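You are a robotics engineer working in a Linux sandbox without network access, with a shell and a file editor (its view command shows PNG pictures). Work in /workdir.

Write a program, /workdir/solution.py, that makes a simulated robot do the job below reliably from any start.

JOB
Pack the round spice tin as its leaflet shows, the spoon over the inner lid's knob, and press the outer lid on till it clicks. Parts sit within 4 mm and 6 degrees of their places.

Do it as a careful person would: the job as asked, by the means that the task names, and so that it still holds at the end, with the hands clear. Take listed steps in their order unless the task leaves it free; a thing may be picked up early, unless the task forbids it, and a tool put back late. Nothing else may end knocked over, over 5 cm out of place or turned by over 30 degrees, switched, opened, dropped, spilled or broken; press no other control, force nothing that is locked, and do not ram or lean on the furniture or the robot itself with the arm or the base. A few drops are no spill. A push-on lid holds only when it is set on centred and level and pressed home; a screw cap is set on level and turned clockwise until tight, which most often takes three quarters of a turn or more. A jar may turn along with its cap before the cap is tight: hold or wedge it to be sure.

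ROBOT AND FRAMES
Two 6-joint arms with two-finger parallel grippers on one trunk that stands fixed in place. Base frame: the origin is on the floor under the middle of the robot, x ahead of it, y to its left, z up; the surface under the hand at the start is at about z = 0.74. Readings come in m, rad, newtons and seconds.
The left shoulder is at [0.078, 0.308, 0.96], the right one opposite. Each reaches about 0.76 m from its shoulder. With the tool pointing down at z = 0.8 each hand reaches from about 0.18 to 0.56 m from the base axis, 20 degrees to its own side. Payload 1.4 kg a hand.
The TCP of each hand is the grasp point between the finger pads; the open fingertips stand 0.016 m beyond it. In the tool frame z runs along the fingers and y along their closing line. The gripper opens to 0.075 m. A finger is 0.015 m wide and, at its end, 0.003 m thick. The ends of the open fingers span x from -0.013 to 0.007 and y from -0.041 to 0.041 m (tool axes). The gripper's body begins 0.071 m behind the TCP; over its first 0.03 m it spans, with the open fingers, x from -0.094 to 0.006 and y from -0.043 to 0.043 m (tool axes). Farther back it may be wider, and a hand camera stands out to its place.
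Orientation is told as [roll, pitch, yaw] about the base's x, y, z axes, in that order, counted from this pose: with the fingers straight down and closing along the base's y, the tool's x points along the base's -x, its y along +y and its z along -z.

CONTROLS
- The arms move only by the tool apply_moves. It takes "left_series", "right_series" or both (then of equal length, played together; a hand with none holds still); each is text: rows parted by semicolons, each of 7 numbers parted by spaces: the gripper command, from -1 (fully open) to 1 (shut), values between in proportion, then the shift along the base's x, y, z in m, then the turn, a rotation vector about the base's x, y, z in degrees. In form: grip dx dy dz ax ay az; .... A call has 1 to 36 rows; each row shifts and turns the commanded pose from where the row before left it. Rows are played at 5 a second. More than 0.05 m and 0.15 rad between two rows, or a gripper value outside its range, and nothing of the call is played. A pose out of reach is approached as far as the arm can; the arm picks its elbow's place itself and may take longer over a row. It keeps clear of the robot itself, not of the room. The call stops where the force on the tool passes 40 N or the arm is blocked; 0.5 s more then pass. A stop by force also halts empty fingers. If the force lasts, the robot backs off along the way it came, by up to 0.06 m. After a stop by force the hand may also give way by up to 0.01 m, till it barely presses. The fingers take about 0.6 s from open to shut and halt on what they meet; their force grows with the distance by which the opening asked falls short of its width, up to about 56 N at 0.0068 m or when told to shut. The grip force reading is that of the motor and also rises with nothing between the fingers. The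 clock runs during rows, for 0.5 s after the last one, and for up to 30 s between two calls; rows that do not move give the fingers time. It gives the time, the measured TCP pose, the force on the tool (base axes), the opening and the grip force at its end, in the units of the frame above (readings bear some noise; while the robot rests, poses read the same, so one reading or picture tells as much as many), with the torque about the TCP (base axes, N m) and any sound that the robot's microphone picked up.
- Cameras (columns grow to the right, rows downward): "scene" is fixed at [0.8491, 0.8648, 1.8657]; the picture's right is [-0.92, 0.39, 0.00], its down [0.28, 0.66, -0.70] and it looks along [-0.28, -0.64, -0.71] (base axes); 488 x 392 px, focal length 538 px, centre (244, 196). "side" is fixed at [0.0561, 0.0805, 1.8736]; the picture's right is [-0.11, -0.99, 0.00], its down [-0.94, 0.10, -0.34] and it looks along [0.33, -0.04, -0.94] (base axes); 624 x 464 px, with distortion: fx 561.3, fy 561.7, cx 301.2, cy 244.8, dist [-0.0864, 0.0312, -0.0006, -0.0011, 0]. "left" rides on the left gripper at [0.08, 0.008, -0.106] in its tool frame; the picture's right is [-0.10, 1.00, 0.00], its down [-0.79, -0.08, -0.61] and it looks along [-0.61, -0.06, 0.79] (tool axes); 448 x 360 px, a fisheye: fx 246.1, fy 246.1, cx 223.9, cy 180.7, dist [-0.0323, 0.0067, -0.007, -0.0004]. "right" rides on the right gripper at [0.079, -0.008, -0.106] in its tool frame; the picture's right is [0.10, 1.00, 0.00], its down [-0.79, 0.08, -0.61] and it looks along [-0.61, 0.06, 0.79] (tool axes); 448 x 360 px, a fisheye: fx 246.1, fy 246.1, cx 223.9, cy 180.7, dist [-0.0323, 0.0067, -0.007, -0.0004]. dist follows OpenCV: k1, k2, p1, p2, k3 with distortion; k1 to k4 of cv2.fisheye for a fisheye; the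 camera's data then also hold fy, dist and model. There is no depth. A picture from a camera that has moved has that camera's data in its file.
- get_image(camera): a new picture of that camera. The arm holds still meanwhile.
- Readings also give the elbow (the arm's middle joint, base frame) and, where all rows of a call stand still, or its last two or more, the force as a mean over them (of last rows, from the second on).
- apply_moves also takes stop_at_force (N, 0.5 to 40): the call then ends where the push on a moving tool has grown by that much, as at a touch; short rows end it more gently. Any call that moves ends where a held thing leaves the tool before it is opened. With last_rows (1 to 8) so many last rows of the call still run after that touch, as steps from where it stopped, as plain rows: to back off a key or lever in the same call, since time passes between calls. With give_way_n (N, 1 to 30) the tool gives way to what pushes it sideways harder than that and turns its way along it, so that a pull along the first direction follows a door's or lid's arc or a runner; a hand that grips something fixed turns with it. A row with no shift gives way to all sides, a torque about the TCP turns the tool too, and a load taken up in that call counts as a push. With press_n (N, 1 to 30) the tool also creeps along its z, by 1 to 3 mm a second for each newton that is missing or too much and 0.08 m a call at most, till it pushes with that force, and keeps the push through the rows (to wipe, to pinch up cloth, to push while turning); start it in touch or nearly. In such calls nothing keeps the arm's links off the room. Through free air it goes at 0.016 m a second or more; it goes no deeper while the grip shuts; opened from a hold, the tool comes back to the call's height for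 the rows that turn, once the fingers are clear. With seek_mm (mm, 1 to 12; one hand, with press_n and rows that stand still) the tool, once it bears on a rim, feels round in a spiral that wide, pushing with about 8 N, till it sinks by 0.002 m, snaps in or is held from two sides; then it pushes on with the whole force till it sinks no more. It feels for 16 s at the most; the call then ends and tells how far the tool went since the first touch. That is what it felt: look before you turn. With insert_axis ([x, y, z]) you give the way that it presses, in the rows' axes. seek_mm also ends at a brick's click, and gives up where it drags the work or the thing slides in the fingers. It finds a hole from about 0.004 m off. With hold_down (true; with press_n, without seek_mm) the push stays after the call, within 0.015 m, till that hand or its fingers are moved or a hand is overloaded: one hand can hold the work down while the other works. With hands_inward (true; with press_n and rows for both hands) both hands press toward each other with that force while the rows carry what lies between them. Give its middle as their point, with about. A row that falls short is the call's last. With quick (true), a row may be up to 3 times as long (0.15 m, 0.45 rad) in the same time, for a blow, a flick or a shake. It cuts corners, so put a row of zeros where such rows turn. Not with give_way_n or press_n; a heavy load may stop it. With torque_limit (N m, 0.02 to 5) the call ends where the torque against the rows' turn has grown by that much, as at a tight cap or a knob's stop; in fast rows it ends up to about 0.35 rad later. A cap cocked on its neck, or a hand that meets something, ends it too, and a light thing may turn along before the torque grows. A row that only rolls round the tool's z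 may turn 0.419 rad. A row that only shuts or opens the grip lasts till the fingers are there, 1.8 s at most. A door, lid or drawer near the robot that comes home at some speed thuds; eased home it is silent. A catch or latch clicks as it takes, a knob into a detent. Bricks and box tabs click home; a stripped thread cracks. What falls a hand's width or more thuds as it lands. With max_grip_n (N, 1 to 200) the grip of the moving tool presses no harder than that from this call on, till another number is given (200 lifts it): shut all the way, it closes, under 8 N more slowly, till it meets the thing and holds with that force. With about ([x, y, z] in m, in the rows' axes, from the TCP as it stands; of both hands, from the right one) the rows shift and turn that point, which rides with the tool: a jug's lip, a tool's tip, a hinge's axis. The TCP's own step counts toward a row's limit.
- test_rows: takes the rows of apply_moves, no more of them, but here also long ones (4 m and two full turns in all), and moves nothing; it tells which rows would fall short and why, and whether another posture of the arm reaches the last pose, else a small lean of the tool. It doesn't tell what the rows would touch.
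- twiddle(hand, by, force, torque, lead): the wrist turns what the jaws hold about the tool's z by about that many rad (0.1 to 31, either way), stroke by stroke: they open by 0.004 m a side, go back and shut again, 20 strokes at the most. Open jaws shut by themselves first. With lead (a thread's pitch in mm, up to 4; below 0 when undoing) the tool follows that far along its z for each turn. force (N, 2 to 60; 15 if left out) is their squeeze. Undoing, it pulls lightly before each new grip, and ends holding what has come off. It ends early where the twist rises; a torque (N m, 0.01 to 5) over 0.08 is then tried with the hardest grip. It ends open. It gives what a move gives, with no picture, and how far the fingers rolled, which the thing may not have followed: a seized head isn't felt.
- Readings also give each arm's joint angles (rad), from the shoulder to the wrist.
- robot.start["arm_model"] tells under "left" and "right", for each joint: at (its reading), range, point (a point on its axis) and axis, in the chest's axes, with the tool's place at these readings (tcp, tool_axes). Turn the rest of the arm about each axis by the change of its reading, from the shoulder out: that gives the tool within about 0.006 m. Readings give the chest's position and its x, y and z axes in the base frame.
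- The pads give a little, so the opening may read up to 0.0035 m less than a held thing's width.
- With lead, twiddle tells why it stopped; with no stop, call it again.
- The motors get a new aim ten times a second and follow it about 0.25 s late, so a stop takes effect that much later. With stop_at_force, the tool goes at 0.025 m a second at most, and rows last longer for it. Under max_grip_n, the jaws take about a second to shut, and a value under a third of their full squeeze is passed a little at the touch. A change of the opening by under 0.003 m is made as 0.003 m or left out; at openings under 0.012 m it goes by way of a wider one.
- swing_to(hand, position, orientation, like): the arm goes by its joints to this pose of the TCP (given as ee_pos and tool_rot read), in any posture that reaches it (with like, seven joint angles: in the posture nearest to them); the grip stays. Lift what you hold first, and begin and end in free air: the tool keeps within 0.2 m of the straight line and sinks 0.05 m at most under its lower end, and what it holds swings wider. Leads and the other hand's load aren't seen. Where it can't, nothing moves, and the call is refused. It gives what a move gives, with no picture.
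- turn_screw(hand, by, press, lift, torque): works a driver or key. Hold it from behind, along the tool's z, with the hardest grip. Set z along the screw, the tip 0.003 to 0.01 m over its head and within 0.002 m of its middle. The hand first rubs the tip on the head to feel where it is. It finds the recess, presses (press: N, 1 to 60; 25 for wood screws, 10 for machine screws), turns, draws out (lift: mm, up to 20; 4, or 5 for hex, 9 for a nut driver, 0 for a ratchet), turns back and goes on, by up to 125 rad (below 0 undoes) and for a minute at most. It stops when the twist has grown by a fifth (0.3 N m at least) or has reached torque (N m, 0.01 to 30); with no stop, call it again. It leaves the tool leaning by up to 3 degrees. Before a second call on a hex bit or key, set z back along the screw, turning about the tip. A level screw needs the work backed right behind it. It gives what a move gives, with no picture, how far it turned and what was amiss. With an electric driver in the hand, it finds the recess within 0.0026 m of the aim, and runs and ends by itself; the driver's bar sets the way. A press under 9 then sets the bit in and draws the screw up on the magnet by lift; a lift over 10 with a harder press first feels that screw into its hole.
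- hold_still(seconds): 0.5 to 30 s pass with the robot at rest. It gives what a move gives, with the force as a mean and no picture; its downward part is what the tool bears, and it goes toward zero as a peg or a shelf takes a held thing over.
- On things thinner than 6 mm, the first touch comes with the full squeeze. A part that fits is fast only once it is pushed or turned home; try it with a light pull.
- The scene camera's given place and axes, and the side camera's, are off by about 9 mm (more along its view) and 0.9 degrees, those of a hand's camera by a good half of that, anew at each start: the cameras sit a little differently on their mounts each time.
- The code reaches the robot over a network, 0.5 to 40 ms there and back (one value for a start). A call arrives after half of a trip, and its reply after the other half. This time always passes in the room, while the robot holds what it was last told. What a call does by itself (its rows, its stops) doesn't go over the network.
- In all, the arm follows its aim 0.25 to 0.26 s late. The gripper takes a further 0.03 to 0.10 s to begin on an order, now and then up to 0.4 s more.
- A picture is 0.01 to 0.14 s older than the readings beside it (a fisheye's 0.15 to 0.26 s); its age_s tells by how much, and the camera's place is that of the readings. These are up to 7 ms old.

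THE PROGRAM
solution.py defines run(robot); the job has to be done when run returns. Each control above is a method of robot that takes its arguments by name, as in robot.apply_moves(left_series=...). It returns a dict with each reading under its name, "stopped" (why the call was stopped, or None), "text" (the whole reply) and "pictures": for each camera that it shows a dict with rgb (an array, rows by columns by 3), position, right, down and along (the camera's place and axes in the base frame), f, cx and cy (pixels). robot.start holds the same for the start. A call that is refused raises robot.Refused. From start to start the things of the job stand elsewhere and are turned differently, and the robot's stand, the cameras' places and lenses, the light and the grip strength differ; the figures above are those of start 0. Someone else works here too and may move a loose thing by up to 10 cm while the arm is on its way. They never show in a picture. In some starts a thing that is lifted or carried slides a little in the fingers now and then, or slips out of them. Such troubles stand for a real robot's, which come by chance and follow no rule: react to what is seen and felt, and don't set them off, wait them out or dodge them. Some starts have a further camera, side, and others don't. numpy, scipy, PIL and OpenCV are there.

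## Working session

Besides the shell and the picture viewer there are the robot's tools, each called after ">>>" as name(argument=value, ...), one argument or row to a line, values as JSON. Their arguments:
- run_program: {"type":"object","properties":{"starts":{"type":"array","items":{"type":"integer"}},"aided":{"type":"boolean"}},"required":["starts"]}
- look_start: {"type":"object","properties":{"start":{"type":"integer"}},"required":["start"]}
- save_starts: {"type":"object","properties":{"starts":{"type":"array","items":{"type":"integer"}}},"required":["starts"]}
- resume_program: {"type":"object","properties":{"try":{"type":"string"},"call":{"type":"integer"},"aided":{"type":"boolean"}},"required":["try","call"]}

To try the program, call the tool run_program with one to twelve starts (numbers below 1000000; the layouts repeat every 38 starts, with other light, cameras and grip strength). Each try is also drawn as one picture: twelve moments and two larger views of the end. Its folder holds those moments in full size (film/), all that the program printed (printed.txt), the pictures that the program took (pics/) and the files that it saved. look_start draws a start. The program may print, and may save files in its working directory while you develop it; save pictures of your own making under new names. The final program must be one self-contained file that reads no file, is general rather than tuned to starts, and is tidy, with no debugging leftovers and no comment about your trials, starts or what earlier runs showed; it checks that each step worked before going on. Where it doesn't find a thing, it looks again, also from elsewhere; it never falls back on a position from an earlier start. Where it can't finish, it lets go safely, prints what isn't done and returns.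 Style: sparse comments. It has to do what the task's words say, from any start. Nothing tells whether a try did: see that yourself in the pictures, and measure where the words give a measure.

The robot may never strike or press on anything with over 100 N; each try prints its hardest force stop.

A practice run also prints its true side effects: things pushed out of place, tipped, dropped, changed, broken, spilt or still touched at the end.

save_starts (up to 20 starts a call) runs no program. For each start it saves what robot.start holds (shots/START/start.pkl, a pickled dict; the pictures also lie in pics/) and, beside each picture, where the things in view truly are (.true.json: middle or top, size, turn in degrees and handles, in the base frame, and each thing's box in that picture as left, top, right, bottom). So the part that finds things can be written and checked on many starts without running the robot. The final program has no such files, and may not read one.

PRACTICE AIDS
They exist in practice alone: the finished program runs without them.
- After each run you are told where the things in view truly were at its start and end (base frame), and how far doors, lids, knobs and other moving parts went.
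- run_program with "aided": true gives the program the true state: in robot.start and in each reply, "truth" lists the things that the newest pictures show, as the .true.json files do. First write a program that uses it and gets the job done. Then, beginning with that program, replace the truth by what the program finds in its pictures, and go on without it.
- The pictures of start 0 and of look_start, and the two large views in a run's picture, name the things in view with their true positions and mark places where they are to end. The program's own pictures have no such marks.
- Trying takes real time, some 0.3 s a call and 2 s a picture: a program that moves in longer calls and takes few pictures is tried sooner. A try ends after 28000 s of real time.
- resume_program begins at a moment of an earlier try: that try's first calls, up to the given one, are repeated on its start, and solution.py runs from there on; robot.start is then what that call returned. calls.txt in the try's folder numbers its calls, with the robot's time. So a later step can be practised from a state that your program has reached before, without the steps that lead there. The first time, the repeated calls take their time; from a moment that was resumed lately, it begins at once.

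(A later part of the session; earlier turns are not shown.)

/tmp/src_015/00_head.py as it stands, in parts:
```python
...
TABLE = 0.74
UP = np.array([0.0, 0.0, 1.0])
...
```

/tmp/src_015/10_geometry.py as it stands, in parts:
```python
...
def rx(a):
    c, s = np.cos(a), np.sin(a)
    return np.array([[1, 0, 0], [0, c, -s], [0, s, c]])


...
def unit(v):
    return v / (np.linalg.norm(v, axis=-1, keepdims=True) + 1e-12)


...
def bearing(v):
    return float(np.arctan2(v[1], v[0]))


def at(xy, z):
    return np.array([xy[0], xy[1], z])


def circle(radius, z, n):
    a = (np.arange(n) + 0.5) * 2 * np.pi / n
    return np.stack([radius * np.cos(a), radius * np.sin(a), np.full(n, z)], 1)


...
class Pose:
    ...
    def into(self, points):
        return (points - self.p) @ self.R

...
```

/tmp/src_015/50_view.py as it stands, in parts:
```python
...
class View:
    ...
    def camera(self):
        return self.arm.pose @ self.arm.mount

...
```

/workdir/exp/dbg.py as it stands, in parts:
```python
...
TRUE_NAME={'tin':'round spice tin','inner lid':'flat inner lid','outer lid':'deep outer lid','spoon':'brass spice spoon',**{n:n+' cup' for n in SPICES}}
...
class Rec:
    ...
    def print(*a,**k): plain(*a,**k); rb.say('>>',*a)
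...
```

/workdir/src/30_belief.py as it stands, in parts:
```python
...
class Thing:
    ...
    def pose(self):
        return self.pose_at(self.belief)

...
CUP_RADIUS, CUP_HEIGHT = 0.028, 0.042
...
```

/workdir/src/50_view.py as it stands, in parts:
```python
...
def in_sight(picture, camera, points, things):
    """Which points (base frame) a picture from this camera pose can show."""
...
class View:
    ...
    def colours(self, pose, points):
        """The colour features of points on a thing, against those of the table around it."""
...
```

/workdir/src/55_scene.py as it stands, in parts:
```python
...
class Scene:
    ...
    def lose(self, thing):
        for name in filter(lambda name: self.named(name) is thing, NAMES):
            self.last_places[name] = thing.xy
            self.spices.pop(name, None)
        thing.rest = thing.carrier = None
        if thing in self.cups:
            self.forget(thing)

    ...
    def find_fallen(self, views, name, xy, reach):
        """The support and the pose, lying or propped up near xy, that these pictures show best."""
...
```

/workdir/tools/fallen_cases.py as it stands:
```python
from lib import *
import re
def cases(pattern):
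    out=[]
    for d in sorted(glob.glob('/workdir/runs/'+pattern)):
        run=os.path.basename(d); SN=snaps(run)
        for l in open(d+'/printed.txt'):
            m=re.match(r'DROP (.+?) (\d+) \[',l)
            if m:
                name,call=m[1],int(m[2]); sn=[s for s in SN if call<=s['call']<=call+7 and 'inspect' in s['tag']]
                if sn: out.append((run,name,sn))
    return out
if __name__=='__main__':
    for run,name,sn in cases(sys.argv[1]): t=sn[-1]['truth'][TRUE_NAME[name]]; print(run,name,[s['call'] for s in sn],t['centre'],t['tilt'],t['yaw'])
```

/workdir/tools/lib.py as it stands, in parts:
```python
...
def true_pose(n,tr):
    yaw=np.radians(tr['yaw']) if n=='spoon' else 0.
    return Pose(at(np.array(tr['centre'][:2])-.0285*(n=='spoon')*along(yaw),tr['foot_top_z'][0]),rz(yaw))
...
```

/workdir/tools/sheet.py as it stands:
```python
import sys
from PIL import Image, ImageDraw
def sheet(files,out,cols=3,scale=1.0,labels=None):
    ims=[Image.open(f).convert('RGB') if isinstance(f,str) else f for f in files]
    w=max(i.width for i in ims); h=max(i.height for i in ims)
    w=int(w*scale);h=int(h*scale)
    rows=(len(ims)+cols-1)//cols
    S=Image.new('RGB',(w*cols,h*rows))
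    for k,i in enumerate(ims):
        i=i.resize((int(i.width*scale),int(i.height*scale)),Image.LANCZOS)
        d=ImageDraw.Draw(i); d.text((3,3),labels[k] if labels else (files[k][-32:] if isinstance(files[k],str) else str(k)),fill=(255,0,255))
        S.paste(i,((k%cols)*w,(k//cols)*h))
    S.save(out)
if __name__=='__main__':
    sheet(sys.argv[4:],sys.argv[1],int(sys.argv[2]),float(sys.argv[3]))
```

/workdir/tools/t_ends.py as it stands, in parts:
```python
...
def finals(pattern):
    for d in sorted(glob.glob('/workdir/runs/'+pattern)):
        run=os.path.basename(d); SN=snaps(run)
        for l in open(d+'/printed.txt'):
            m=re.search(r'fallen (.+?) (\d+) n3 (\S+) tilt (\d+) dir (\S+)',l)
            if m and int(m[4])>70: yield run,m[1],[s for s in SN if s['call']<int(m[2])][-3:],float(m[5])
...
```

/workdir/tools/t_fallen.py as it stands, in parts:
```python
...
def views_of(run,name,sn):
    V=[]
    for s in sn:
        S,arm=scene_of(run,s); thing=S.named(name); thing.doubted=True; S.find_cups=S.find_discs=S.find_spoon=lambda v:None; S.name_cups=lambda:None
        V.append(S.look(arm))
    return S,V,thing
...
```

```bash
cd /workdir; cat src/80_pack.py exp/dbg.py exp/drop2.py; cat tools/t_ends2.py tools/t_plan.py
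```

```text
# ---------------------------------------------------------------- the job

RING = 0.058
SEATS = {**dict.fromkeys(SPICES, FLOOR), "inner lid": 0.046, "spoon": 0.049, "outer lid": 0.045}
# The leaflet's places around the salt, clockwise from above, and the way that the spoon's bowl points.
BEARINGS = {name: -k * np.pi / 3 for k, name in enumerate(SPICES) if k}
BEARINGS["spoon"] = BEARINGS["coriander"]


class Packing(Handling):
    clicked = False

    def ring_turn(self, without=None):
        """The turn of the ring of cups in the tin's frame: as they stand, or at first as suits the arm."""
        ways_out = [cup.local.p[:2] @ rz(BEARINGS[name])[:2, :2] for name, cup in self.scene.spices.items()
                    if name in BEARINGS and name != without and cup.carrier is self.tin]
        if ways_out:
            return bearing(np.sum(ways_out, 0))
        return bearing(self.tin.pose.into(self.tin.pose.p * 2 - shoulder("right"))) - 0.7

    def seat(self, name, counted=False):
        """Where a thing belongs, in the base frame, going by the other cups or with its own place counted."""
        angle = self.ring_turn(None if counted else name) + BEARINGS.get(name, 0.0)
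        xy = RING * along(angle) * (name in BEARINGS and name in SPICES)
        if name == "spoon":
            xy = self.scene.inner.local.p[:2]
        pose = self.tin.pose @ Pose(at(xy, SEATS[name]), rz(angle))
        return Pose(pose.p, rz(bearing(pose.R[:, 0]) if name == "spoon" else 0.0))

    def fetch(self, name):
        """End with the thing in the right hand, held as its seat needs; returns its yaw at the seat."""
        for _ in range(4):
            self.locate("tin")
            thing = self.locate(name)
            carry = plan_rescue(self.scene, thing) if thing.fallen else plan_carry(self.scene, thing, self.seat(name))
            self.take(name, carry)
            if thing.fallen:
                self.set_down(carry.arm, plan_rest(self.scene, carry.arm))
            elif carry.spot is None:
                return carry.yaw
            else:
                self.set_down(carry.arm, Pose(carry.spot, rz(carry.yaw)))
        raise Trouble("it cannot be taken the right way")

    def pack(self, name):
        arm, yaw = self.right, self.fetch(name)
        thing, planned = arm.load, self.seat(name)

        def goal():
            seat = self.seat(name)
            if self.tin.doubted or norm(seat.p - planned.p) > 0.02:
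                raise Trouble("the tin is no longer where it was")
            return seat if name == "spoon" else Pose(seat.p, rz(yaw))

        if name == "outer lid":
            return self.close(arm, goal)
        edge = (SEATS["inner lid"] + INNER_LID.height if name == "spoon" else TIN.height) - SEATS[name]
        self.go(arm, self.holding(arm, goal().moved((edge + 0.012) * UP)))
        self.watch(arm)
        if name in SPICES:
            inward = at(unit(self.tin.xy - planned.p[:2]), 0) * (name != "salt")
            self.pass_edge(arm, lambda: goal().moved(0.003 * inward), edge, 0.005, 0.0015)
            self.pass_edge(arm, lambda: self.gap(goal()), CUP_HEIGHT, 0.012, 0.001)
        else:
            self.pass_edge(arm, goal, edge, 0.007, 0.0008)
        if self.land(arm, goal, 0.0012, look=name != "inner lid") > 0.007:
            raise Trouble("something is in the way of setting it down")
        self.release(arm, TABLE + SEATS[name], self.tin, 0.006 if name in SPICES else 0.012)

    def gap(self, seat):
        """The place near a seat where a cup has most room between its neighbours and the wall."""
        places = np.vstack([circle(r, 0.0, 16)[:, :2] for r in (0, 0.0007, 0.0014, 0.002, 0.003)]) + seat.p[:2]
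        gaps = [TIN_INSIDE - CUP_RADIUS - np.linalg.norm(places - self.tin.xy, axis=1), np.full(len(places), 0.003)]
        gaps += [np.linalg.norm(places - cup.xy, axis=1) - 2 * CUP_RADIUS for cup in self.scene.cups if cup.carrier is self.tin]
        best = (np.min(gaps, 0) - 0.2 * np.linalg.norm(places - seat.p[:2], axis=1)).argmax()
        return Pose(at(places[best], seat.p[2]), seat.R)

    def offsets(self):
        """How far each packed cup is from its place."""
        return {name: norm(self.seat(name, True).p[:2] - cup.xy) for name, cup in self.scene.spices.items()
                if cup.carrier is self.tin}

    def tidy(self):
        for _ in range(5):
            name, offset = max(self.offsets().items(), key=lambda item: item[1], default=(None, 0.0))
            if offset < 0.0023:
                return
            self.nudge(self.scene.spices[name], lambda: self.seat(name))

    def close(self, arm, goal):
        edge, lid = TIN.height - SEATS["outer lid"], arm.load
        # The lid hides the tin from the camera, so the tin is sighted with the lid held beyond it.
        beyond = at(along(heading_of(arm.hand, self.holding(arm, goal()))), 0)
        views = [self.holding(arm, goal().moved(reach * beyond + 0.035 * UP)) for reach in (0.07, 0.05, 0.03, 0.0)]
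        self.go(arm, next((pose for pose in views if arm.strain(pose) < np.inf
                           and Room(self.scene).gaps([pose], hand_points(arm.width))[0] > 0.005), views[-1]))
        self.watch(arm)
        arm.move(self.holding(arm, goal().moved(0.028 * UP)))
        self.align(arm, lambda: goal().moved((edge + 0.004) * UP), 0.0008)
        aim = np.zeros(3)
        for _ in range(6):
            arm.move(self.holding(arm, goal().moved(aim - 0.006 * UP)))
            self.watch(arm)
            lean = lid.pose.R[:2, 2]
            if lid.pose.p[2] < goal().p[2] + 0.0035 and norm(lean) < 0.03:
                break
            aim = aim - 0.002 * at(unit(lean), 0)
        arm.snapped = False
        for force in (8, 16, 22, 28, 33):
            arm.push(arm.reading.out(FINGERTIP), -force * UP)
            if arm.snapped or arm.stopped:
                break
        self.clicked = arm.snapped
        arm.push(arm.reading.out(FINGERTIP), np.zeros(3))
        self.release(arm, TABLE + SEATS["outer lid"], self.tin, 0.02)
        if not arm.snapped:
            raise Trouble("it did not click")

    def free_hands(self):
        for arm in self.scene.arms.values():
            if arm.load and abs(arm.width - arm.held_width) < 0.005:
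                self.set_down(arm, plan_rest(self.scene, arm))
            elif arm.load:
                self.scene.lose(arm.load)
                arm.load = None
                arm.move(arm.pose.moved(max(0.01, TABLE + 0.13 - arm.pose.p[2]) * UP))
                arm.open()
            elif arm.grip > 0.9:
                arm.open(arm.width + 0.02)

    def in_place(self, name):
        """Whether the thing is seen in its seat, or so near to it that a cup only needs a nudge."""
        thing = self.locate(name)
        miss = twist_between(thing.frame, self.seat(name))
        limit = 0.01 if name in SPICES else 0.004
        if name == "outer lid" or norm(miss[:2]) > limit or abs(miss[2]) > 0.004 or norm(miss[3:]) > 0.06:
            return name == "outer lid" and self.clicked
        if not thing.carrier:
            thing.put(Pose(at(thing.xy, TABLE + SEATS[name]), rz(bearing(thing.pose.R[:, 0]))), slack(0.002, 0.0004, 0.003), self.tin)
        return True

    def see_to(self, name):
        for _ in range(7):
            try:
                self.free_hands()
                self.locate("tin")
                if name in SPICES or name == "inner lid":
                    self.tidy()
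                if not self.in_place(name):
                    self.pack(name)
                if self.in_place(name):
                    return
            except Trouble as trouble:
                print(f"{name}: {trouble}")
                if self.scene.get(name):
                    self.scene.get(name).sightings = 0
        raise Trouble(f"the {name} could not be put in its place")

    def run(self):
        for arm in self.scene.arms.values():
            self.calibrate(arm)
        self.survey(NAMES, thorough=True)
        for name in NAMES[1:]:
            self.see_to(name)
        self.park(self.right)
import pickle, time, sys, traceback
TRUE_NAME={'tin':'round spice tin','inner lid':'flat inner lid','outer lid':'deep outer lid','spoon':'brass spice spoon',**{n:n+' cup' for n in SPICES}}
def f1(v): return '['+' '.join('%5.1f'%x for x in v)+']'
class Rec:
    def __init__(s,robot):
        s.r=robot; s.log=[('start',{},s.slim(robot.start))]; s.last=robot.start; s.start=robot.start; s.Refused=robot.Refused; s.truth={}; s.fresh=set(); s.note(robot.start); s.snaps=[]; s.lines=[]; s.job=None; s.name='tin'; s.tin0=s.true('tin')[0][:2] if s.true('tin') else 0
    def slim(s,out): return {**{k:v for k,v in out.items() if k!='arm_model'},'pictures':{c:{k:v for k,v in p.items() if k!='rgb'} for c,p in out.get('pictures',{}).items()}}
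    def note(s,out):
        for t in out.get('truth',[]): s.truth[t['name']]=t
        if 'truth' in out: s.fresh={t['name'] for t in out['truth']}
    def say(s,*a): s.lines.append('%3d '%(len(s.log)-1)+' '.join(map(str,a)))
    def __getattr__(s,n):
        def f(**k):
            out=getattr(s.r,n)(**k); s.log.append((n,k,s.slim(out))); s.note(out)
            if 'left_ee_pos' in out:
                s.last=out; ex=[l for l in out['text'].split('\n') if l and not l.startswith(('left','right','chest','time','picture','truth'))]
                if ex and n!='get_image' or out.get('stopped'): s.say('!!',out.get('stopped'),ex)
            return out
        return f
    def true(s,n):
        tr=s.truth.get(TRUE_NAME.get(n))
        if tr:
            yaw=np.radians(tr['yaw']); return at(np.array(tr['centre'][:2])-.0285*(n=='spoon')*along(yaw),tr['foot_top_z'][0]),yaw,tr['tilt']
    def save(s):
        pickle.dump(s.log,open('log.pkl','wb')); pickle.dump(s.snaps,open('snaps.pkl','wb')); open('trace.txt','w').write('\n'.join(s.lines)+'\n')
def state(S):
    B=S.belief; nm={c:n for n,c in S.spices.items()}; sh={TIN:'tin',**{s:n for n,s in CUPS.items()},INNER_LID:'inner',OUTER_LID:'outer',SPOON:'spoon',LEAFLET:'leaflet'}
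    return dict(mean=B.mean.copy(),cov=B.covariance.astype(np.float64),slots=dict(B.slots),
      arms={h:dict(q=a.q,lag=a.lag,width=a.width,mount=(a.mount.p,a.mount.R),reading=(a.reading.p,a.reading.R),load=a.load and a.load.name) for h,a in S.arms.items()},
      things=[dict(key=t.name,name=nm.get(t,t.name),shape=sh[t.shape],rest=(t.rest.p,t.rest.R) if t.known else None,carrier=t.carrier and t.carrier.keys[0],doubted=t.doubted,fallen=t.fallen,sightings=t.sightings,colours=list(t.colours)) for t in S.things+[S.leaflet]])
_look=Scene.look
def look(S,arm,*a,**k):
    rb=S.robot; st=state(S); t0=time.process_time(); v=_look(S,arm,*a,**k); fr=sys._getframe(1); tags=[]
    while fr and len(tags)<3: tags.append(fr.f_code.co_name); fr=fr.f_back
    tag='<'.join(t for t in tags if t not in('run','pack','watch','<genexpr>'))[:22]
    nm={c:n for n,c in S.spices.items()}; st.update(call=len(rb.log)-1,hand=arm.hand,tag=tag,target=rb.name,truth=dict(rb.truth),fresh=set(rb.fresh),after={nm.get(t,t.name):(t.pose.p,t.pose.R,v.match.get(t)) for t in S.things if t.known},cam=(v.camera.p,v.camera.R)); rb.snaps.append(st)
    t=S.spices.get(rb.name) or next((x for x in S.things if x.name==rb.name),None); txt=''
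    if t and t.known and S.tin.known:
        rel=t.pose.p-S.tin.pose.p; txt='%-5s est%s m%.2f/%.2f'%(rb.name[:5],f1(rel*1000),v.match.get(t,-1),v.match.get(S.tin,-1)); tr,tt=rb.true(rb.name),rb.true('tin')
        if t.carrier is arm: txt+=' tilt%.1f'%np.degrees(np.arccos(min(1,t.pose.R[2,2])))
        if tr and tt: txt+=' err%s%s t%d'%(f1((rel-tr[0]+tt[0])*1000),'' if TRUE_NAME[rb.name] in rb.fresh else '(old)',tr[2])+(' yaw%.1f'%np.degrees(wrap(bearing(t.pose.R[:,0])-tr[1])) if t.shape is SPOON else '')
    rb.say(arm.hand[0],'%-22s'%tag,txt,'F%s w%.1f %.1fs'%(f1(arm.force),arm.width*1000,time.process_time()-t0),' '.join('?%s:%.2f'%(nm.get(x,x.name)[:5],v.match[x]) for x in S.things if v.misses(x)))
    return v
Scene.look=look
_pack=Packing.pack
def pack(J,name,*a,**k): J.scene.robot.name=name; return _pack(J,name,*a,**k)
Packing.pack=pack
_plan=plan_carry
def plan_carry(S,t,goal):
    c=_plan(S,t,goal); S.robot.say('PLAN',S.robot.name,c.arm.hand,'cost %.1f pitch %.0f turned %.0f yaw %.0f x %.3f'%(c.cost,np.degrees(c.pitch),np.degrees(c.turned),np.degrees(c.yaw),c.grip.point[0]),'spot',c.spot); return c
_move=Arm.move
def move(a,*P,**k):
    _move(a,*P,**k); m=a.miss(P[-1])@rz(bearing(a.pose.p-shoulder(a.hand))); a.robot.say('  mv',sys._getframe(1).f_code.co_name[:8],'miss',f1(-m*1000),'z %.0f'%(((a.load.pose.p if a.load else a.pose.out(FINGERTIP))[2]-TABLE)*1000),'Fz %.1f'%a.force[2])
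Arm.move=move
_push=Arm.push
def push(a,p,F):
    p0=a.pose.p; _push(a,p,F); a.robot.say('  push',f1(F),'F',f1(a.force),'moved',f1((a.pose.p-p0)*1000))
Arm.push=push
_nudge=Packing.nudge
def nudge(J,cup,goal):
    rb=J.scene.robot; keep=rb.name; rb.name=next(n for n,c in J.scene.spices.items() if c is cup); rb.say('NUDGE',rb.name,f1((goal().p-cup.pose.p)*1000))
    try: _nudge(J,cup,goal)
    finally: rb.name=keep
Packing.nudge=nudge
_ff=Scene.find_fallen
def find_fallen(S,views,name,xy,reach):
    e,pose=_ff(S,views,name,xy,reach); rb=S.robot; tr=rb.truth.get(TRUE_NAME[name]); txt=''
    if tr and rb.true('tin'): txt='err%s true tilt %d'%(f1((pose.out(.021*UP if name in SPICES else np.zeros(3))-S.tin.pose.p+rb.true('tin')[0]-(tr['centre'] if name in SPICES else rb.true(name)[0]))*1000),tr['tilt'])
    print('  fallen',name,len(rb.log),'n%d %.2f tilt %.0f dir %.0f'%(len(views),e,np.degrees(tilt(pose.R)),np.degrees(bearing(pose.R[:,2]))),txt); return e,pose
Scene.find_fallen=find_fallen
def summary(rb):
    if not rb.true('tin'): return
    tin=rb.true('tin')[0]; P={n:rb.true(n)[0]-tin for n in TRUE_NAME if rb.true(n)}
    ring=[n for n in SPICES if n in BEARINGS and norm(P[n][:2])<.08]; a=bearing(np.sum([P[n][:2]@rz(BEARINGS[n])[:2,:2] for n in ring],0)) if ring else 0
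    E={n:norm(P[n][:2]-(RING*along(a+BEARINGS[n]) if n in SPICES and n in BEARINGS else 0))*1000 for n in P if n!='tin'}
    print('ERR',' '.join('%s %.1f'%(n[:3],e) for n,e in E.items()),'spoonyaw %.1f'%np.degrees(wrap(rb.true('spoon')[1]-a-BEARINGS['spoon'])),'z',' '.join('%.0f'%(P[n][2]*1000) for n in ('inner lid','spoon','outer lid')))
def run(robot):
    rb=Rec(robot); t0=time.process_time(); global print; import builtins; plain=builtins.print
    def print(*a,**k): plain(*a,**k); rb.say('>>',*a)
    try: J=rb.job=Packing(rb); main(J,rb) if 'main' in globals() else J.run()
    except Exception: print(traceback.format_exc()[-900:])
    finally:
        try: summary(rb)
        except Exception as e: print('no summary',e)
        print('tin moved %.0f'%(1000*norm(rb.true('tin')[0][:2]-rb.tin0)) if rb.true('tin') else '','nudges',sum('NUDGE' in l for l in rb.lines),'calls',len(rb.log),'pics',len(rb.snaps),'t %.0f cpu %.0f'%(rb.last['time_s'],time.process_time()-t0)); rb.save()
def main(J,rb):
    S=J.scene; rng=np.random.default_rng(int(abs(rb.true('tin')[0][0]*7919+rb.true('tin')[0][1]*104729)*10)%100000)
    for arm in S.arms.values(): J.calibrate(arm)
    J.survey(NAMES,thorough=True)
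    def T(name): t=rb.truth[TRUE_NAME[name]]; return '%s tilt %d'%(t['centre'],t['tilt'])
    def let_fall(arm,name):
        arm.open(); S.lose(arm.load); arm.load=None; arm.move(arm.pose.moved(0.07*UP)); S.picture(arm); print('DROP',name,len(rb.log),T(name))
    def rescue(name):
        for k in range(3):
            try:
                J.free_hands(); t=J.locate(name)
                if not t.fallen: return print('  up',k,T(name))
                c=plan_rescue(S,t); print('  rescue',c.arm.hand,'cost %.1f pitch %.0f lean %.0f'%(c.cost,np.degrees(c.pitch),np.degrees(tilt(-(t.frame@c.grip.hold(c.turned,c.pitch)).R))),end='')
                J.take(name,c); r=plan_rest(S,c.arm); print(' rest tilt %.0f'%np.degrees(tilt(r.R))); J.set_down(c.arm,r)
            except Trouble as e: print('  trouble',e)
        print('  FAILED',name,T(name))
    def topple(name):
        rb.name=name; thing=J.locate(name); room=Room(S,thing); best=None
        for arm in S.arms.values():
            for (g,p,_),(c,t) in ways(arm,room,thing.frame,thing.shape.grips).items():
                c+=(0.9-p)*30
                if best is None or c<best.cost: best=Carry(c,arm,g,p,t,None,None)
        J.take(name,best); arm=best.arm; spots=free_spots(Room(S),arm.load,arm,8)
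        for _ in range(600):
            s=spots[rng.integers(len(spots))]; tool=Pose(s+.05*UP,tool_axes(bearing(s-shoulder(arm.hand))+rng.uniform(-2,2),max(best.pitch-1.62,-1.0)))
            if arm.strain(tool)<15 and arm.strain(tool.moved(.07*UP))<30 and Room(S).gaps([tool],hand_points(OPEN))[0]>.01: break
        else: print('no topple pose'); return J.free_hands()
        J.go(arm,tool); let_fall(arm,name); rescue(name)
    def over_tin(name,lo,hi):
        rb.name=name; yaw=J.fetch(name); arm=J.right
        for _ in range(200):
            xy=S.tin.xy+rng.uniform(lo,hi)*along(rng.uniform(0,7)); g=Pose(at(xy,TABLE+.07),rz(bearing(J.seat(name).R[:,0]) if name=='spoon' else yaw))
            if arm.strain(J.holding(arm,g))<12 and xy[0]>.3: break
        J.go(arm,J.holding(arm,g)); let_fall(arm,name); rescue(name)
    def tried(f,*a):
        try: f(*a)
        except Trouble as t: print('trouble',a,t); J.free_hands()
    names=list(SPICES); k=int(rng.integers(1,5)); order=[str(n) for n in rng.permutation(names)]; print('k',k)
    for n in order[:3]: tried(topple,n)
    for n in names[:k]: J.see_to(n)
    for _ in range(2): tried(over_tin,names[k],0.02,0.075)
from t_ends import *
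for run,name,sn,d in finals('016*'):
    t=sn[-1]['truth'][TRUE_NAME[name]]
    if t['tilt']<80: continue
    S,V,thing=views_of(run,name,sn); off=S.tin.pose.p-true_pose('tin',sn[-1]['truth'][TRUE_NAME['tin']]).p; mid=t['centre']+off
    S.lose(thing); e,pose=S.find_fallen(V,name,mid[:2]+.003,.03); S.accept_fallen(V,name,pose); th=S.named(name)
    def br(pose):
        view=max(V,key=lambda v:unit(pose.into(v.camera.p))[2]); return view.brightness(pose.out(np.vstack([circle(r, CUP_HEIGHT, 12) for r in (0.008, 0.018)])))
    try: c=plan_rescue(S,th); txt='%s %.1f %.0f'%(c.arm.hand,c.cost,np.degrees(c.pitch))
    except Trouble as x: txt=x
    print(run,name,'%.2f dir %.0f'%(e,np.degrees(bearing(th.pose.R[:,2]))),'mouth %.0f foot %.0f'%(br(th.pose),br(th.pose@Pose(0.043 * UP, rx(np.pi)))),txt)
from lib import *
ORDER=list(SPICES)
def world_scene(s):
    T=truth(s); S=Scene(Dummy(start(s)))
    for h,a in S.arms.items(): p=Picture(start(s)['pictures'][h]); p.cover_gripper(a.mount,a.width); S.__dict__.setdefault('pictures',{})[h]=p
    for t in S.things: t.put(true_pose(t.name,T[TRUE_NAME[t.name]]),slack())
    for n in SPICES:
        c=Thing(S.belief,n,CUP); c.put(true_pose(n,T[TRUE_NAME[n]]),slack()); S.things.append(c); S.cups.append(c); S.spices[n]=c
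    L=T.get('spice tin leaflet')
    if L:
        yaw=wrap(2*np.radians(L['yaw']+90))/2 if abs(wrap(2*np.radians(L['yaw']))/2)>np.pi/4 else wrap(2*np.radians(L['yaw']))/2
        S.leaflet.put(Pose(at(np.array(L['centre'][:2])-.0965*along(yaw),TABLE),rz(yaw)),slack())
    return S
if __name__=='__main__':
  DELTA=np.radians(float(sys.argv[1]))
  for s in map(int,sys.argv[2:]) if sys.argv[2:] else range(38):
    S=world_scene(s); t0=time.time(); out=bearing(S.tin.pose.p-shoulder('right')); txt=[]; tot=0
    ang={n:out+DELTA+np.radians(60*(6-k)) for k,n in enumerate(ORDER)}
    for n in ORDER+['inner lid','spoon','outer lid']:
        t=S.spices.get(n) or {x.name:x for x in S.things}[n]
        z={'inner lid':.046,'spoon':.049,'outer lid':.045}.get(n,.004)
        goal=Pose(at(S.tin.xy+(.058*along(ang[n]) if n in ORDER[1:] else 0),TABLE+z),rz(ang['coriander'] if n=='spoon' else 0))
        w=n[:3]+':'
        for k in range(3):
            try:
                c=plan_carry(S,t,goal); a=c.arm
                for b in S.arms.values(): b.target=Pose([.28,-.41*SIDE[b.hand],.98],tool_axes(-.45*SIDE[b.hand]))
                tool=upright(t)@c.grip.hold(c.turned,c.pitch); a.width=c.grip.opening; plan_route(S,a,tool.moved(.055*UP))
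                vis=visible_share(S,a,tool.moved(.055*UP),t)
                if vis<.5: w+='(blind%s)'%('!' if plan_viewpoint(S,a,t.pose.p+t.shape.height*UP) is None else '')
                dest=Pose(goal.p if c.spot is None else c.spot,rz(c.yaw))@c.grip.hold(c.turned if t.shape is SPOON else 0,c.pitch)
                a.q=inverse(a.hand,tool.moved(.072*UP)); a.target=a.pose; a.width=c.grip.width; t.put(Pose(t.pose.p+.072*UP+a.pose.p-tool.moved(.072*UP).p,t.pose.R),slack(),a); a.load=t
                r=plan_route(S,a,dest.moved((.02 if n in('inner lid','spoon','outer lid') and c.spot is None else .065)*UP)); a.load=None
            except Trouble as e: w+='FAIL '+str(e); S.arms['right'].load=S.arms['left'].load=None; break
            w+='%s%d/%.0f '%(a.hand[0].upper() if c.spot is not None else '',np.degrees(c.pitch),c.cost)
            if c.spot is None: tot+=c.cost; break
            t.put(Pose(c.spot,rz(c.yaw)),slack())
        t.put(goal,slack(),S.tin); txt.append(w)
    print(s,'%.0fs %.0f'%(time.time()-t0,tot),''.join(txt))
```

```bash
cd /workdir; cat tools/t_ends.py tools/lib.py tools/build.py; ls runs; ls runs/016_start20 | head
```

```text
from t_fallen import *
def finals(pattern):
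    for d in sorted(glob.glob('/workdir/runs/'+pattern)):
        run=os.path.basename(d); SN=snaps(run)
        for l in open(d+'/printed.txt'):
            m=re.search(r'fallen (.+?) (\d+) n3 (\S+) tilt (\d+) dir (\S+)',l)
            if m and int(m[4])>70: yield run,m[1],[s for s in SN if s['call']<int(m[2])][-3:],float(m[5])
if __name__=='__main__':
    ims=[];labs=[]; out=[]
    for run,name,sn,d in finals('016*'):
        t=sn[-1]['truth'][TRUE_NAME[name]]
        if t['tilt']<80: continue
        S,V,thing=views_of(run,name,sn); off=S.tin.pose.p-true_pose('tin',sn[-1]['truth'][TRUE_NAME['tin']]).p; mid=t['centre']+off
        for v in V[:2]:
            im,_=crop(dict(cam=v.camera,pic=v.picture),mid,.05); ims.append(Image.fromarray(im)); labs.append('%s %s %.0f %.0f'%(run[9:],name[:4],np.degrees(bearing(v.camera.p-mid)),np.degrees(np.arccos(unit(v.camera.p-mid)[2]))))
        print(run,name,d)
    sheet(ims,'/workdir/view/a.png',6,1,labs)
import glob,pickle,json,sys,time,os
for _f in sorted(glob.glob('/workdir/src/[0-8]*.py')): exec(compile(open(_f).read(),_f,'exec'))
np.set_printoptions(precision=2,suppress=True,linewidth=200)
sys.path.insert(0,'/workdir/tools')
from sheet import sheet
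from PIL import Image
def read_pose(r,h): return Pose(r[h+'_ee_pos'],Rotation.from_euler('xyz',r[h+'_tool_rot']).as_matrix()@DOWN_POSE)
def start(s): return pickle.load(open(f'/workdir/shots/{s}/start.pkl','rb'))
def truth(s):
    T={}
    for f in glob.glob(f'/workdir/shots/{s}/pics/*.true.json'):
        for t in json.load(open(f))['things']: T[t['name']]=t
    return T
TRUE_NAME={'tin':'round spice tin','inner lid':'flat inner lid','outer lid':'deep outer lid','spoon':'brass spice spoon',**{n:n+' cup' for n in SPICES}}
def canvas(pic,k=2,mask=False):
    im=pic.rgb.copy()
    if mask: im[pic.free==0]=im[pic.free==0]*.6+[0,0,90]
    return cv2.resize(im.astype(np.uint8),None,fx=k,fy=k,interpolation=cv2.INTER_CUBIC)
def dots(im,uv,k=2,col=(255,0,255)):
    for u,v in (uv+.5)*k-.5:
        if 0<=u<im.shape[1]-1 and 0<=v<im.shape[0]-1: im[int(v):int(v)+2,int(u):int(u)+2]=col
def overlay(view,k=2):
    im=canvas(view.picture,k); cam=view.camera
    for t,o in view.parts(view.things): dots(im,view.picture.pixels(cam.into(t.pose.out(o.points))),k,(255,0,255) if view.match.get(t,0)>.45 else (0,255,255))
    return Image.fromarray(im)
class Dummy:
    def __init__(s,st): s.start=st
SHAPES=lambda: {'tin':TIN,'inner lid':INNER_LID,'outer lid':OUTER_LID,'spoon':SPOON,**CUPS}
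def restore(sn):
    B=Belief(); B.mean,B.covariance,B.slots=sn['mean'].copy(),sn['cov'].copy(),dict(sn['slots'])
    A={}
    for h in SIDE:
        a=A[h]=Arm.__new__(Arm); a.belief,a.hand,a.keys,a.q,a.lag,a.width,a.mount,a.load=B,h,[h],sn['q'],sn['lag'],sn['width'],Pose(*sn['mount']),None
    T={n:Thing(B,n,s) for n,s in SHAPES().items()}
    for n,(p,R,c) in sn['things'].items():
        T[n].rest=Pose(p,R); T[n].carrier=A.get(c) or T.get(c)
        if c in A: A[c].load=T[n]
    return View(A[sn['h']],Picture(sn['data']),list(T.values())),T
def snaps(run): return pickle.load(open(f'/workdir/runs/{run}/snaps.pkl','rb'))
def true_pose(n,tr):
    yaw=np.radians(tr['yaw']) if n=='spoon' else 0.
    return Pose(at(np.array(tr['centre'][:2])-.0285*(n=='spoon')*along(yaw),tr['foot_top_z'][0]),rz(yaw))
class Lazy(Picture):
    last=[None]
    def __getattr__(s,n):
        if n not in('rgb','smooth','level'): raise AttributeError(n)
        if s.last[0] is not s: rgb=s.rgb8.astype(np.float32); s.last[:]=[s,dict(rgb=rgb,smooth=cv2.GaussianBlur(rgb,(0,0),.7),level=cv2.GaussianBlur(rgb,(0,0),3.)+14)]
        return s.last[1][n]
def anch(pattern='*'):
    D=[]
    for f in sorted(glob.glob(f'/tmp/anch_{pattern}.pkl')):
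        for i,d in enumerate(pickle.load(open(f,'rb'))):
            p=Lazy.__new__(Lazy); p.__dict__=d['pic']; d['pic']=p; d['cam']=Pose(*d['cam']); d['id']=f[10:-4]+':%d'%i; D.append(d)
    return D
def world(d):
    B=Belief(); W={}
    for n,s in SHAPES().items():
        if TRUE_NAME[n] in d['T']: W[n]=Thing(B,n,s); W[n].put(true_pose(n,d['T'][TRUE_NAME[n]]),slack())
    return W
def unwrap(d,W,n,radii,z,k=180):
    """picture sampled on circles of the thing"""
    P=np.stack([circle(r,z,k) for r in radii]); return sample(d['pic'].rgb,d['pic'].pixels(d['cam'].into(W[n].pose.out(P))))
def crop(d,p,size,k=4):
    C=d['cam'].into(p); uv=d['pic'].pixels(C); h=max(12,size/norm(C)*246); M=np.array([[2*h/200,0,uv[0]-h],[0,2*h/200,uv[1]-h]])
    return cv2.warpAffine(d['pic'].rgb,M,(200,200),flags=cv2.INTER_CUBIC|cv2.WARP_INVERSE_MAP).clip(0,255).astype(np.uint8),M
SH={'tin':TIN,'cup':CUPS['cumin'],'white':CUPS['salt'],**CUPS,'inner':INNER_LID,'outer':OUTER_LID,'spoon':SPOON,'leaflet':LEAFLET}
_logs={}
def log(run):
    if run not in _logs: _logs[run]=pickle.load(open(f'/workdir/runs/{run}/log.pkl','rb'))
    return _logs[run]
_pics={}
def reply(run,call):
    L=log(run)
    if run not in _pics:
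        fs=sorted((f for f in glob.glob(f'/workdir/runs/{run}/pics/*.png') if not os.path.basename(f).startswith('000')),key=lambda f:int(os.path.basename(f).split('_')[0]))
        cs=[i for i,l in enumerate(L) if i and l[2].get('pictures')]; assert len(fs)>=len(cs),(len(fs),len(cs)); _pics[run]=dict(zip(cs,fs[len(fs)-len(cs):]))
    r=dict(L[call][2]); r['pictures']={c:{**p,'rgb':np.array(Image.open(_pics[run][call] if call else f'/workdir/runs/{run}/pics/000_{c}.png').convert('RGB'))} for c,p in r['pictures'].items()}; return r
class Replay:
    def __init__(s,st): s.start=st
    def get_image(s,camera): return s.reply
def scene_of(run,sn):
    rb=Replay(reply(run,0)); S=Scene(rb); B=S.belief; B.mean,B.covariance,B.slots=sn['mean'].copy(),sn['cov'].copy(),dict(sn['slots']); rb.reply=reply(run,sn['call']); by=dict(S.arms); by.update({t.name:t for t in S.things+[S.leaflet]})
    for d in sn['things']:
        if d['key'] not in by: c=by[d['key']]=Thing(B,d['key'],SH[d['shape']]); S.cups.append(c); S.things.append(c)
    for d in sn['things']:
        t=by[d['key']]; t.rest=d['rest'] and Pose(*d['rest']); t.carrier=by.get(d['carrier']); t.fallen=d.get('fallen',False); t.doubted,t.sightings,t.colours=d['doubted'],d['sightings'],list(d['colours'])
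        if d['name'] in SPICES: S.spices[d['name']]=t; t.shape=CUPS[d['name']]
    for h,d in sn['arms'].items():
        a=S.arms[h]; a.q,a.lag,a.width,a.mount,a.reading,a.load=d['q'],d['lag'],d['width'],Pose(*d['mount']),Pose(*d['reading']),by.get(d['load']); a.target=a.pose
    S.numbers=itertools.count(1000); return S,S.arms[sn['hand']]
def snap(run,call): return next(s for s in snaps(run) if s['call']>=call)
import sys,glob
parts=sorted(glob.glob('/workdir/src/[0-8]*.py'))
extra=sys.argv[1:]
if not extra: parts+=sorted(glob.glob('/workdir/src/9*.py'))
open('/workdir/solution.py','w').write(''.join(open(f).read().rstrip('\n')+'\n\n' for f in parts+extra).rstrip('\n')+'\n')
003_start2
004_start2
005_start2
006_start0
006_start12
006_start21
006_start7
007_start0
007_start12
007_start7
008_start2
009_start0
010_start1
010_start12
010_start14
010_start17
010_start23
010_start26
010_start3
010_start30
010_start5
010_start9
011_start0
011_start2
011_start5
011_start9
012_start0
012_start5
013_start0
013_start17
013_start2
013_start3
013_start5
013_start9
014_start0
014_start1
014_start12
014_start17
014_start2
014_start27
014_start3
014_start4
014_start6
014_start7
014_start8
014_start9
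015_start0
015_start1
015_start10
015_start11
015_start14
015_start16
015_start2
015_start5
016_start18
016_start19
016_start20
016_start3
016_start6
016_start7
calls.txt
film
film.png
log.pkl
pics
printed.txt
snaps.pkl
solution.py
trace.txt
```

```bash
cd /workdir/tools; export OMP_NUM_THREADS=1 OPENBLAS_NUM_THREADS=1; cat t_fallen.py | head -30; cat > t_ends3.py <<'E'
from t_ends import *
out=[]
for run,name,sn,d in finals('016*'):
    t=sn[-1]['truth'][TRUE_NAME[name]]
    if t['tilt']<80: continue
    S,V,thing=views_of(run,name,sn); off=S.tin.pose.p-true_pose('tin',sn[-1]['truth'][TRUE_NAME['tin']]).p; mid=t['centre']+off
    S.lose(thing); e,pose=S.find_fallen(V,name,mid[:2]+.003,.03)
    txt=''
    for P in (pose,pose@Pose(0.043 * UP, rx(np.pi))):
        view=max(V,key=lambda v:unit(P.into(v.camera.p))[2]); pts=P.out(np.vstack([circle(r, CUP_HEIGHT, 12) for r in (0.006,0.012, 0.018)]))
        vis=in_sight(view.picture,view.camera,pts,S.things); c=view.colours(Pose(at(mid,TABLE)),Pose(at(mid,TABLE)).into(pts))
        txt+=' | dir %4.0f vis %.2f cos %.2f'%(np.degrees(bearing(P.R[:,2])),vis.mean(),unit(P.into(view.camera.p))[2])+(' b25 %.2f b50 %.2f'%tuple(np.percentile(c[vis,0],[25,50])) if vis.any() else '')
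    print(run,name[:5],'%.2f'%e,txt)
E
time python3 t_ends3.py
```

```text
from fallen_cases import *
def views_of(run,name,sn):
    V=[]
    for s in sn:
        S,arm=scene_of(run,s); thing=S.named(name); thing.doubted=True; S.find_cups=S.find_discs=S.find_spoon=lambda v:None; S.name_cups=lambda:None
        V.append(S.look(arm))
    return S,V,thing
def draw(V,shape,pose,lab,ims,labs):
    for v in V:
        im=canvas(v.picture,3); eye=pose.into(v.camera.p)
        for o in shape.fallen: dots(im,v.picture.pixels(v.camera.into(pose.out(o.points[o.faces(eye)]))),3,(0,255,255))
        dots(im,v.picture.pixels(v.camera.into(pose.out(circle(.004,.042,20)))),3,(255,0,255))
        u,w=(v.picture.pixels(v.camera.into(pose.out(shape.hull.mean(0))))*3).astype(int); r=130 if shape.radius<.05 else 330; ims.append(Image.fromarray(im).crop((u-r,w-r,u+r,w+r)).resize((260,260))); labs.append(lab)
if __name__=='__main__':
    ims=[];labs=[]
    C=cases('015*')+[('014_start4','turmeric',[s for s in snaps('014_start4') if 142<=s['call']<=146])]
    for run,name,sn in C:
        t=sn[-1]['truth'][TRUE_NAME[name]]
        if not(t['tilt']>5 or t['centre'][2]>.77) and '-a' not in sys.argv: continue
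        S,V,thing=views_of(run,name,sn[:3]); t0=time.time(); e,pose=S.find_fallen(V,name,thing.xy,.17); off=S.tin.pose.p-true_pose('tin',sn[-1]['truth'][TRUE_NAME['tin']]).p; mid=pose.out(.021*UP)
        e2,pose2=S.find_fallen(V,name,mid[:2],.03); mid2=pose2.out(.021*UP); dt=time.time()-t0
        c=S.new_cup('salt',0); c.put(pose2,slack()); e3,_=S.find_fallen(V,name,thing.xy,.17)
        print(run,name,'E %.2f %.2f other %.2f'%(e,e2,e3),'err',(mid2-off-t['centre'])*1000,'tilt %.0f/%d'%(np.degrees(tilt(pose2.R)),t['tilt']),'%.1fs'%dt)
        draw(V,thing.shape,pose2,run[4:],ims,labs)
    sheet(ims,'/workdir/view/a.png',6,.85,labs)
016_start18 coria 0.45  | dir  175 vis 1.00 cos 0.75 b25 -0.32 b50 -0.29 | dir   -5 vis 1.00 cos 0.56 b25 -1.20 b50 -1.09
016_start18 salt 0.51  | dir -113 vis 1.00 cos 0.77 b25 -0.92 b50 -0.76 | dir   67 vis 1.00 cos 0.55 b25 -0.41 b50 -0.36
016_start19 peppe 0.52  | dir -150 vis 1.00 cos 0.73 b25 -2.25 b50 -2.11 | dir   30 vis 1.00 cos 0.21 b25 -0.31 b50 -0.19
016_start19 cumin 0.47  | dir  135 vis 1.00 cos 0.71 b25 -1.69 b50 -1.58 | dir  -45 vis 1.00 cos 0.62 b25 -0.57 b50 -0.54
016_start19 chill 0.47  | dir  -61 vis 1.00 cos 0.67 b25 -1.96 b50 -1.90 | dir  119 vis 1.00 cos 0.67 b25 -0.34 b50 -0.28
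016_start20 chill 0.52  | dir   98 vis 1.00 cos 0.76 b25 -1.44 b50 -1.34 | dir  -82 vis 1.00 cos 0.65 b25 -0.48 b50 -0.43
016_start20 chill 0.46  | dir  122 vis 0.06 cos 0.75 b25 -1.34 b50 -1.17 | dir  -58 vis 0.67 cos 0.61 b25 -0.58 b50 -0.54
016_start3 peppe 0.51  | dir -154 vis 1.00 cos 0.62 b25 -0.32 b50 -0.29 | dir   26 vis 1.00 cos 0.65 b25 -2.15 b50 -1.90
016_start3 fenug 0.46  | dir    9 vis 1.00 cos 0.16 b25 -0.22 b50 -0.04 | dir -171 vis 0.08 cos 0.78 b25 -2.53 b50 -2.30
016_start6 turme 0.44  | dir  142 vis 0.06 cos 0.79 b25 -2.26 b50 -2.24 | dir  -38 vis 1.00 cos 0.45 b25 -0.62 b50 -0.59
016_start7 peppe 0.52  | dir  -40 vis 1.00 cos 0.70 b25 -2.00 b50 -1.76 | dir  140 vis 1.00 cos 0.56 b25 -0.40 b50 -0.35
016_start7 salt 0.51  | dir -162 vis 1.00 cos 0.71 b25 -0.73 b50 -0.60 | dir   18 vis 1.00 cos 0.55 b25 -0.39 b50 -0.34
real	1m28.924s
user	1m26.903s
sys	0m0.918s
```

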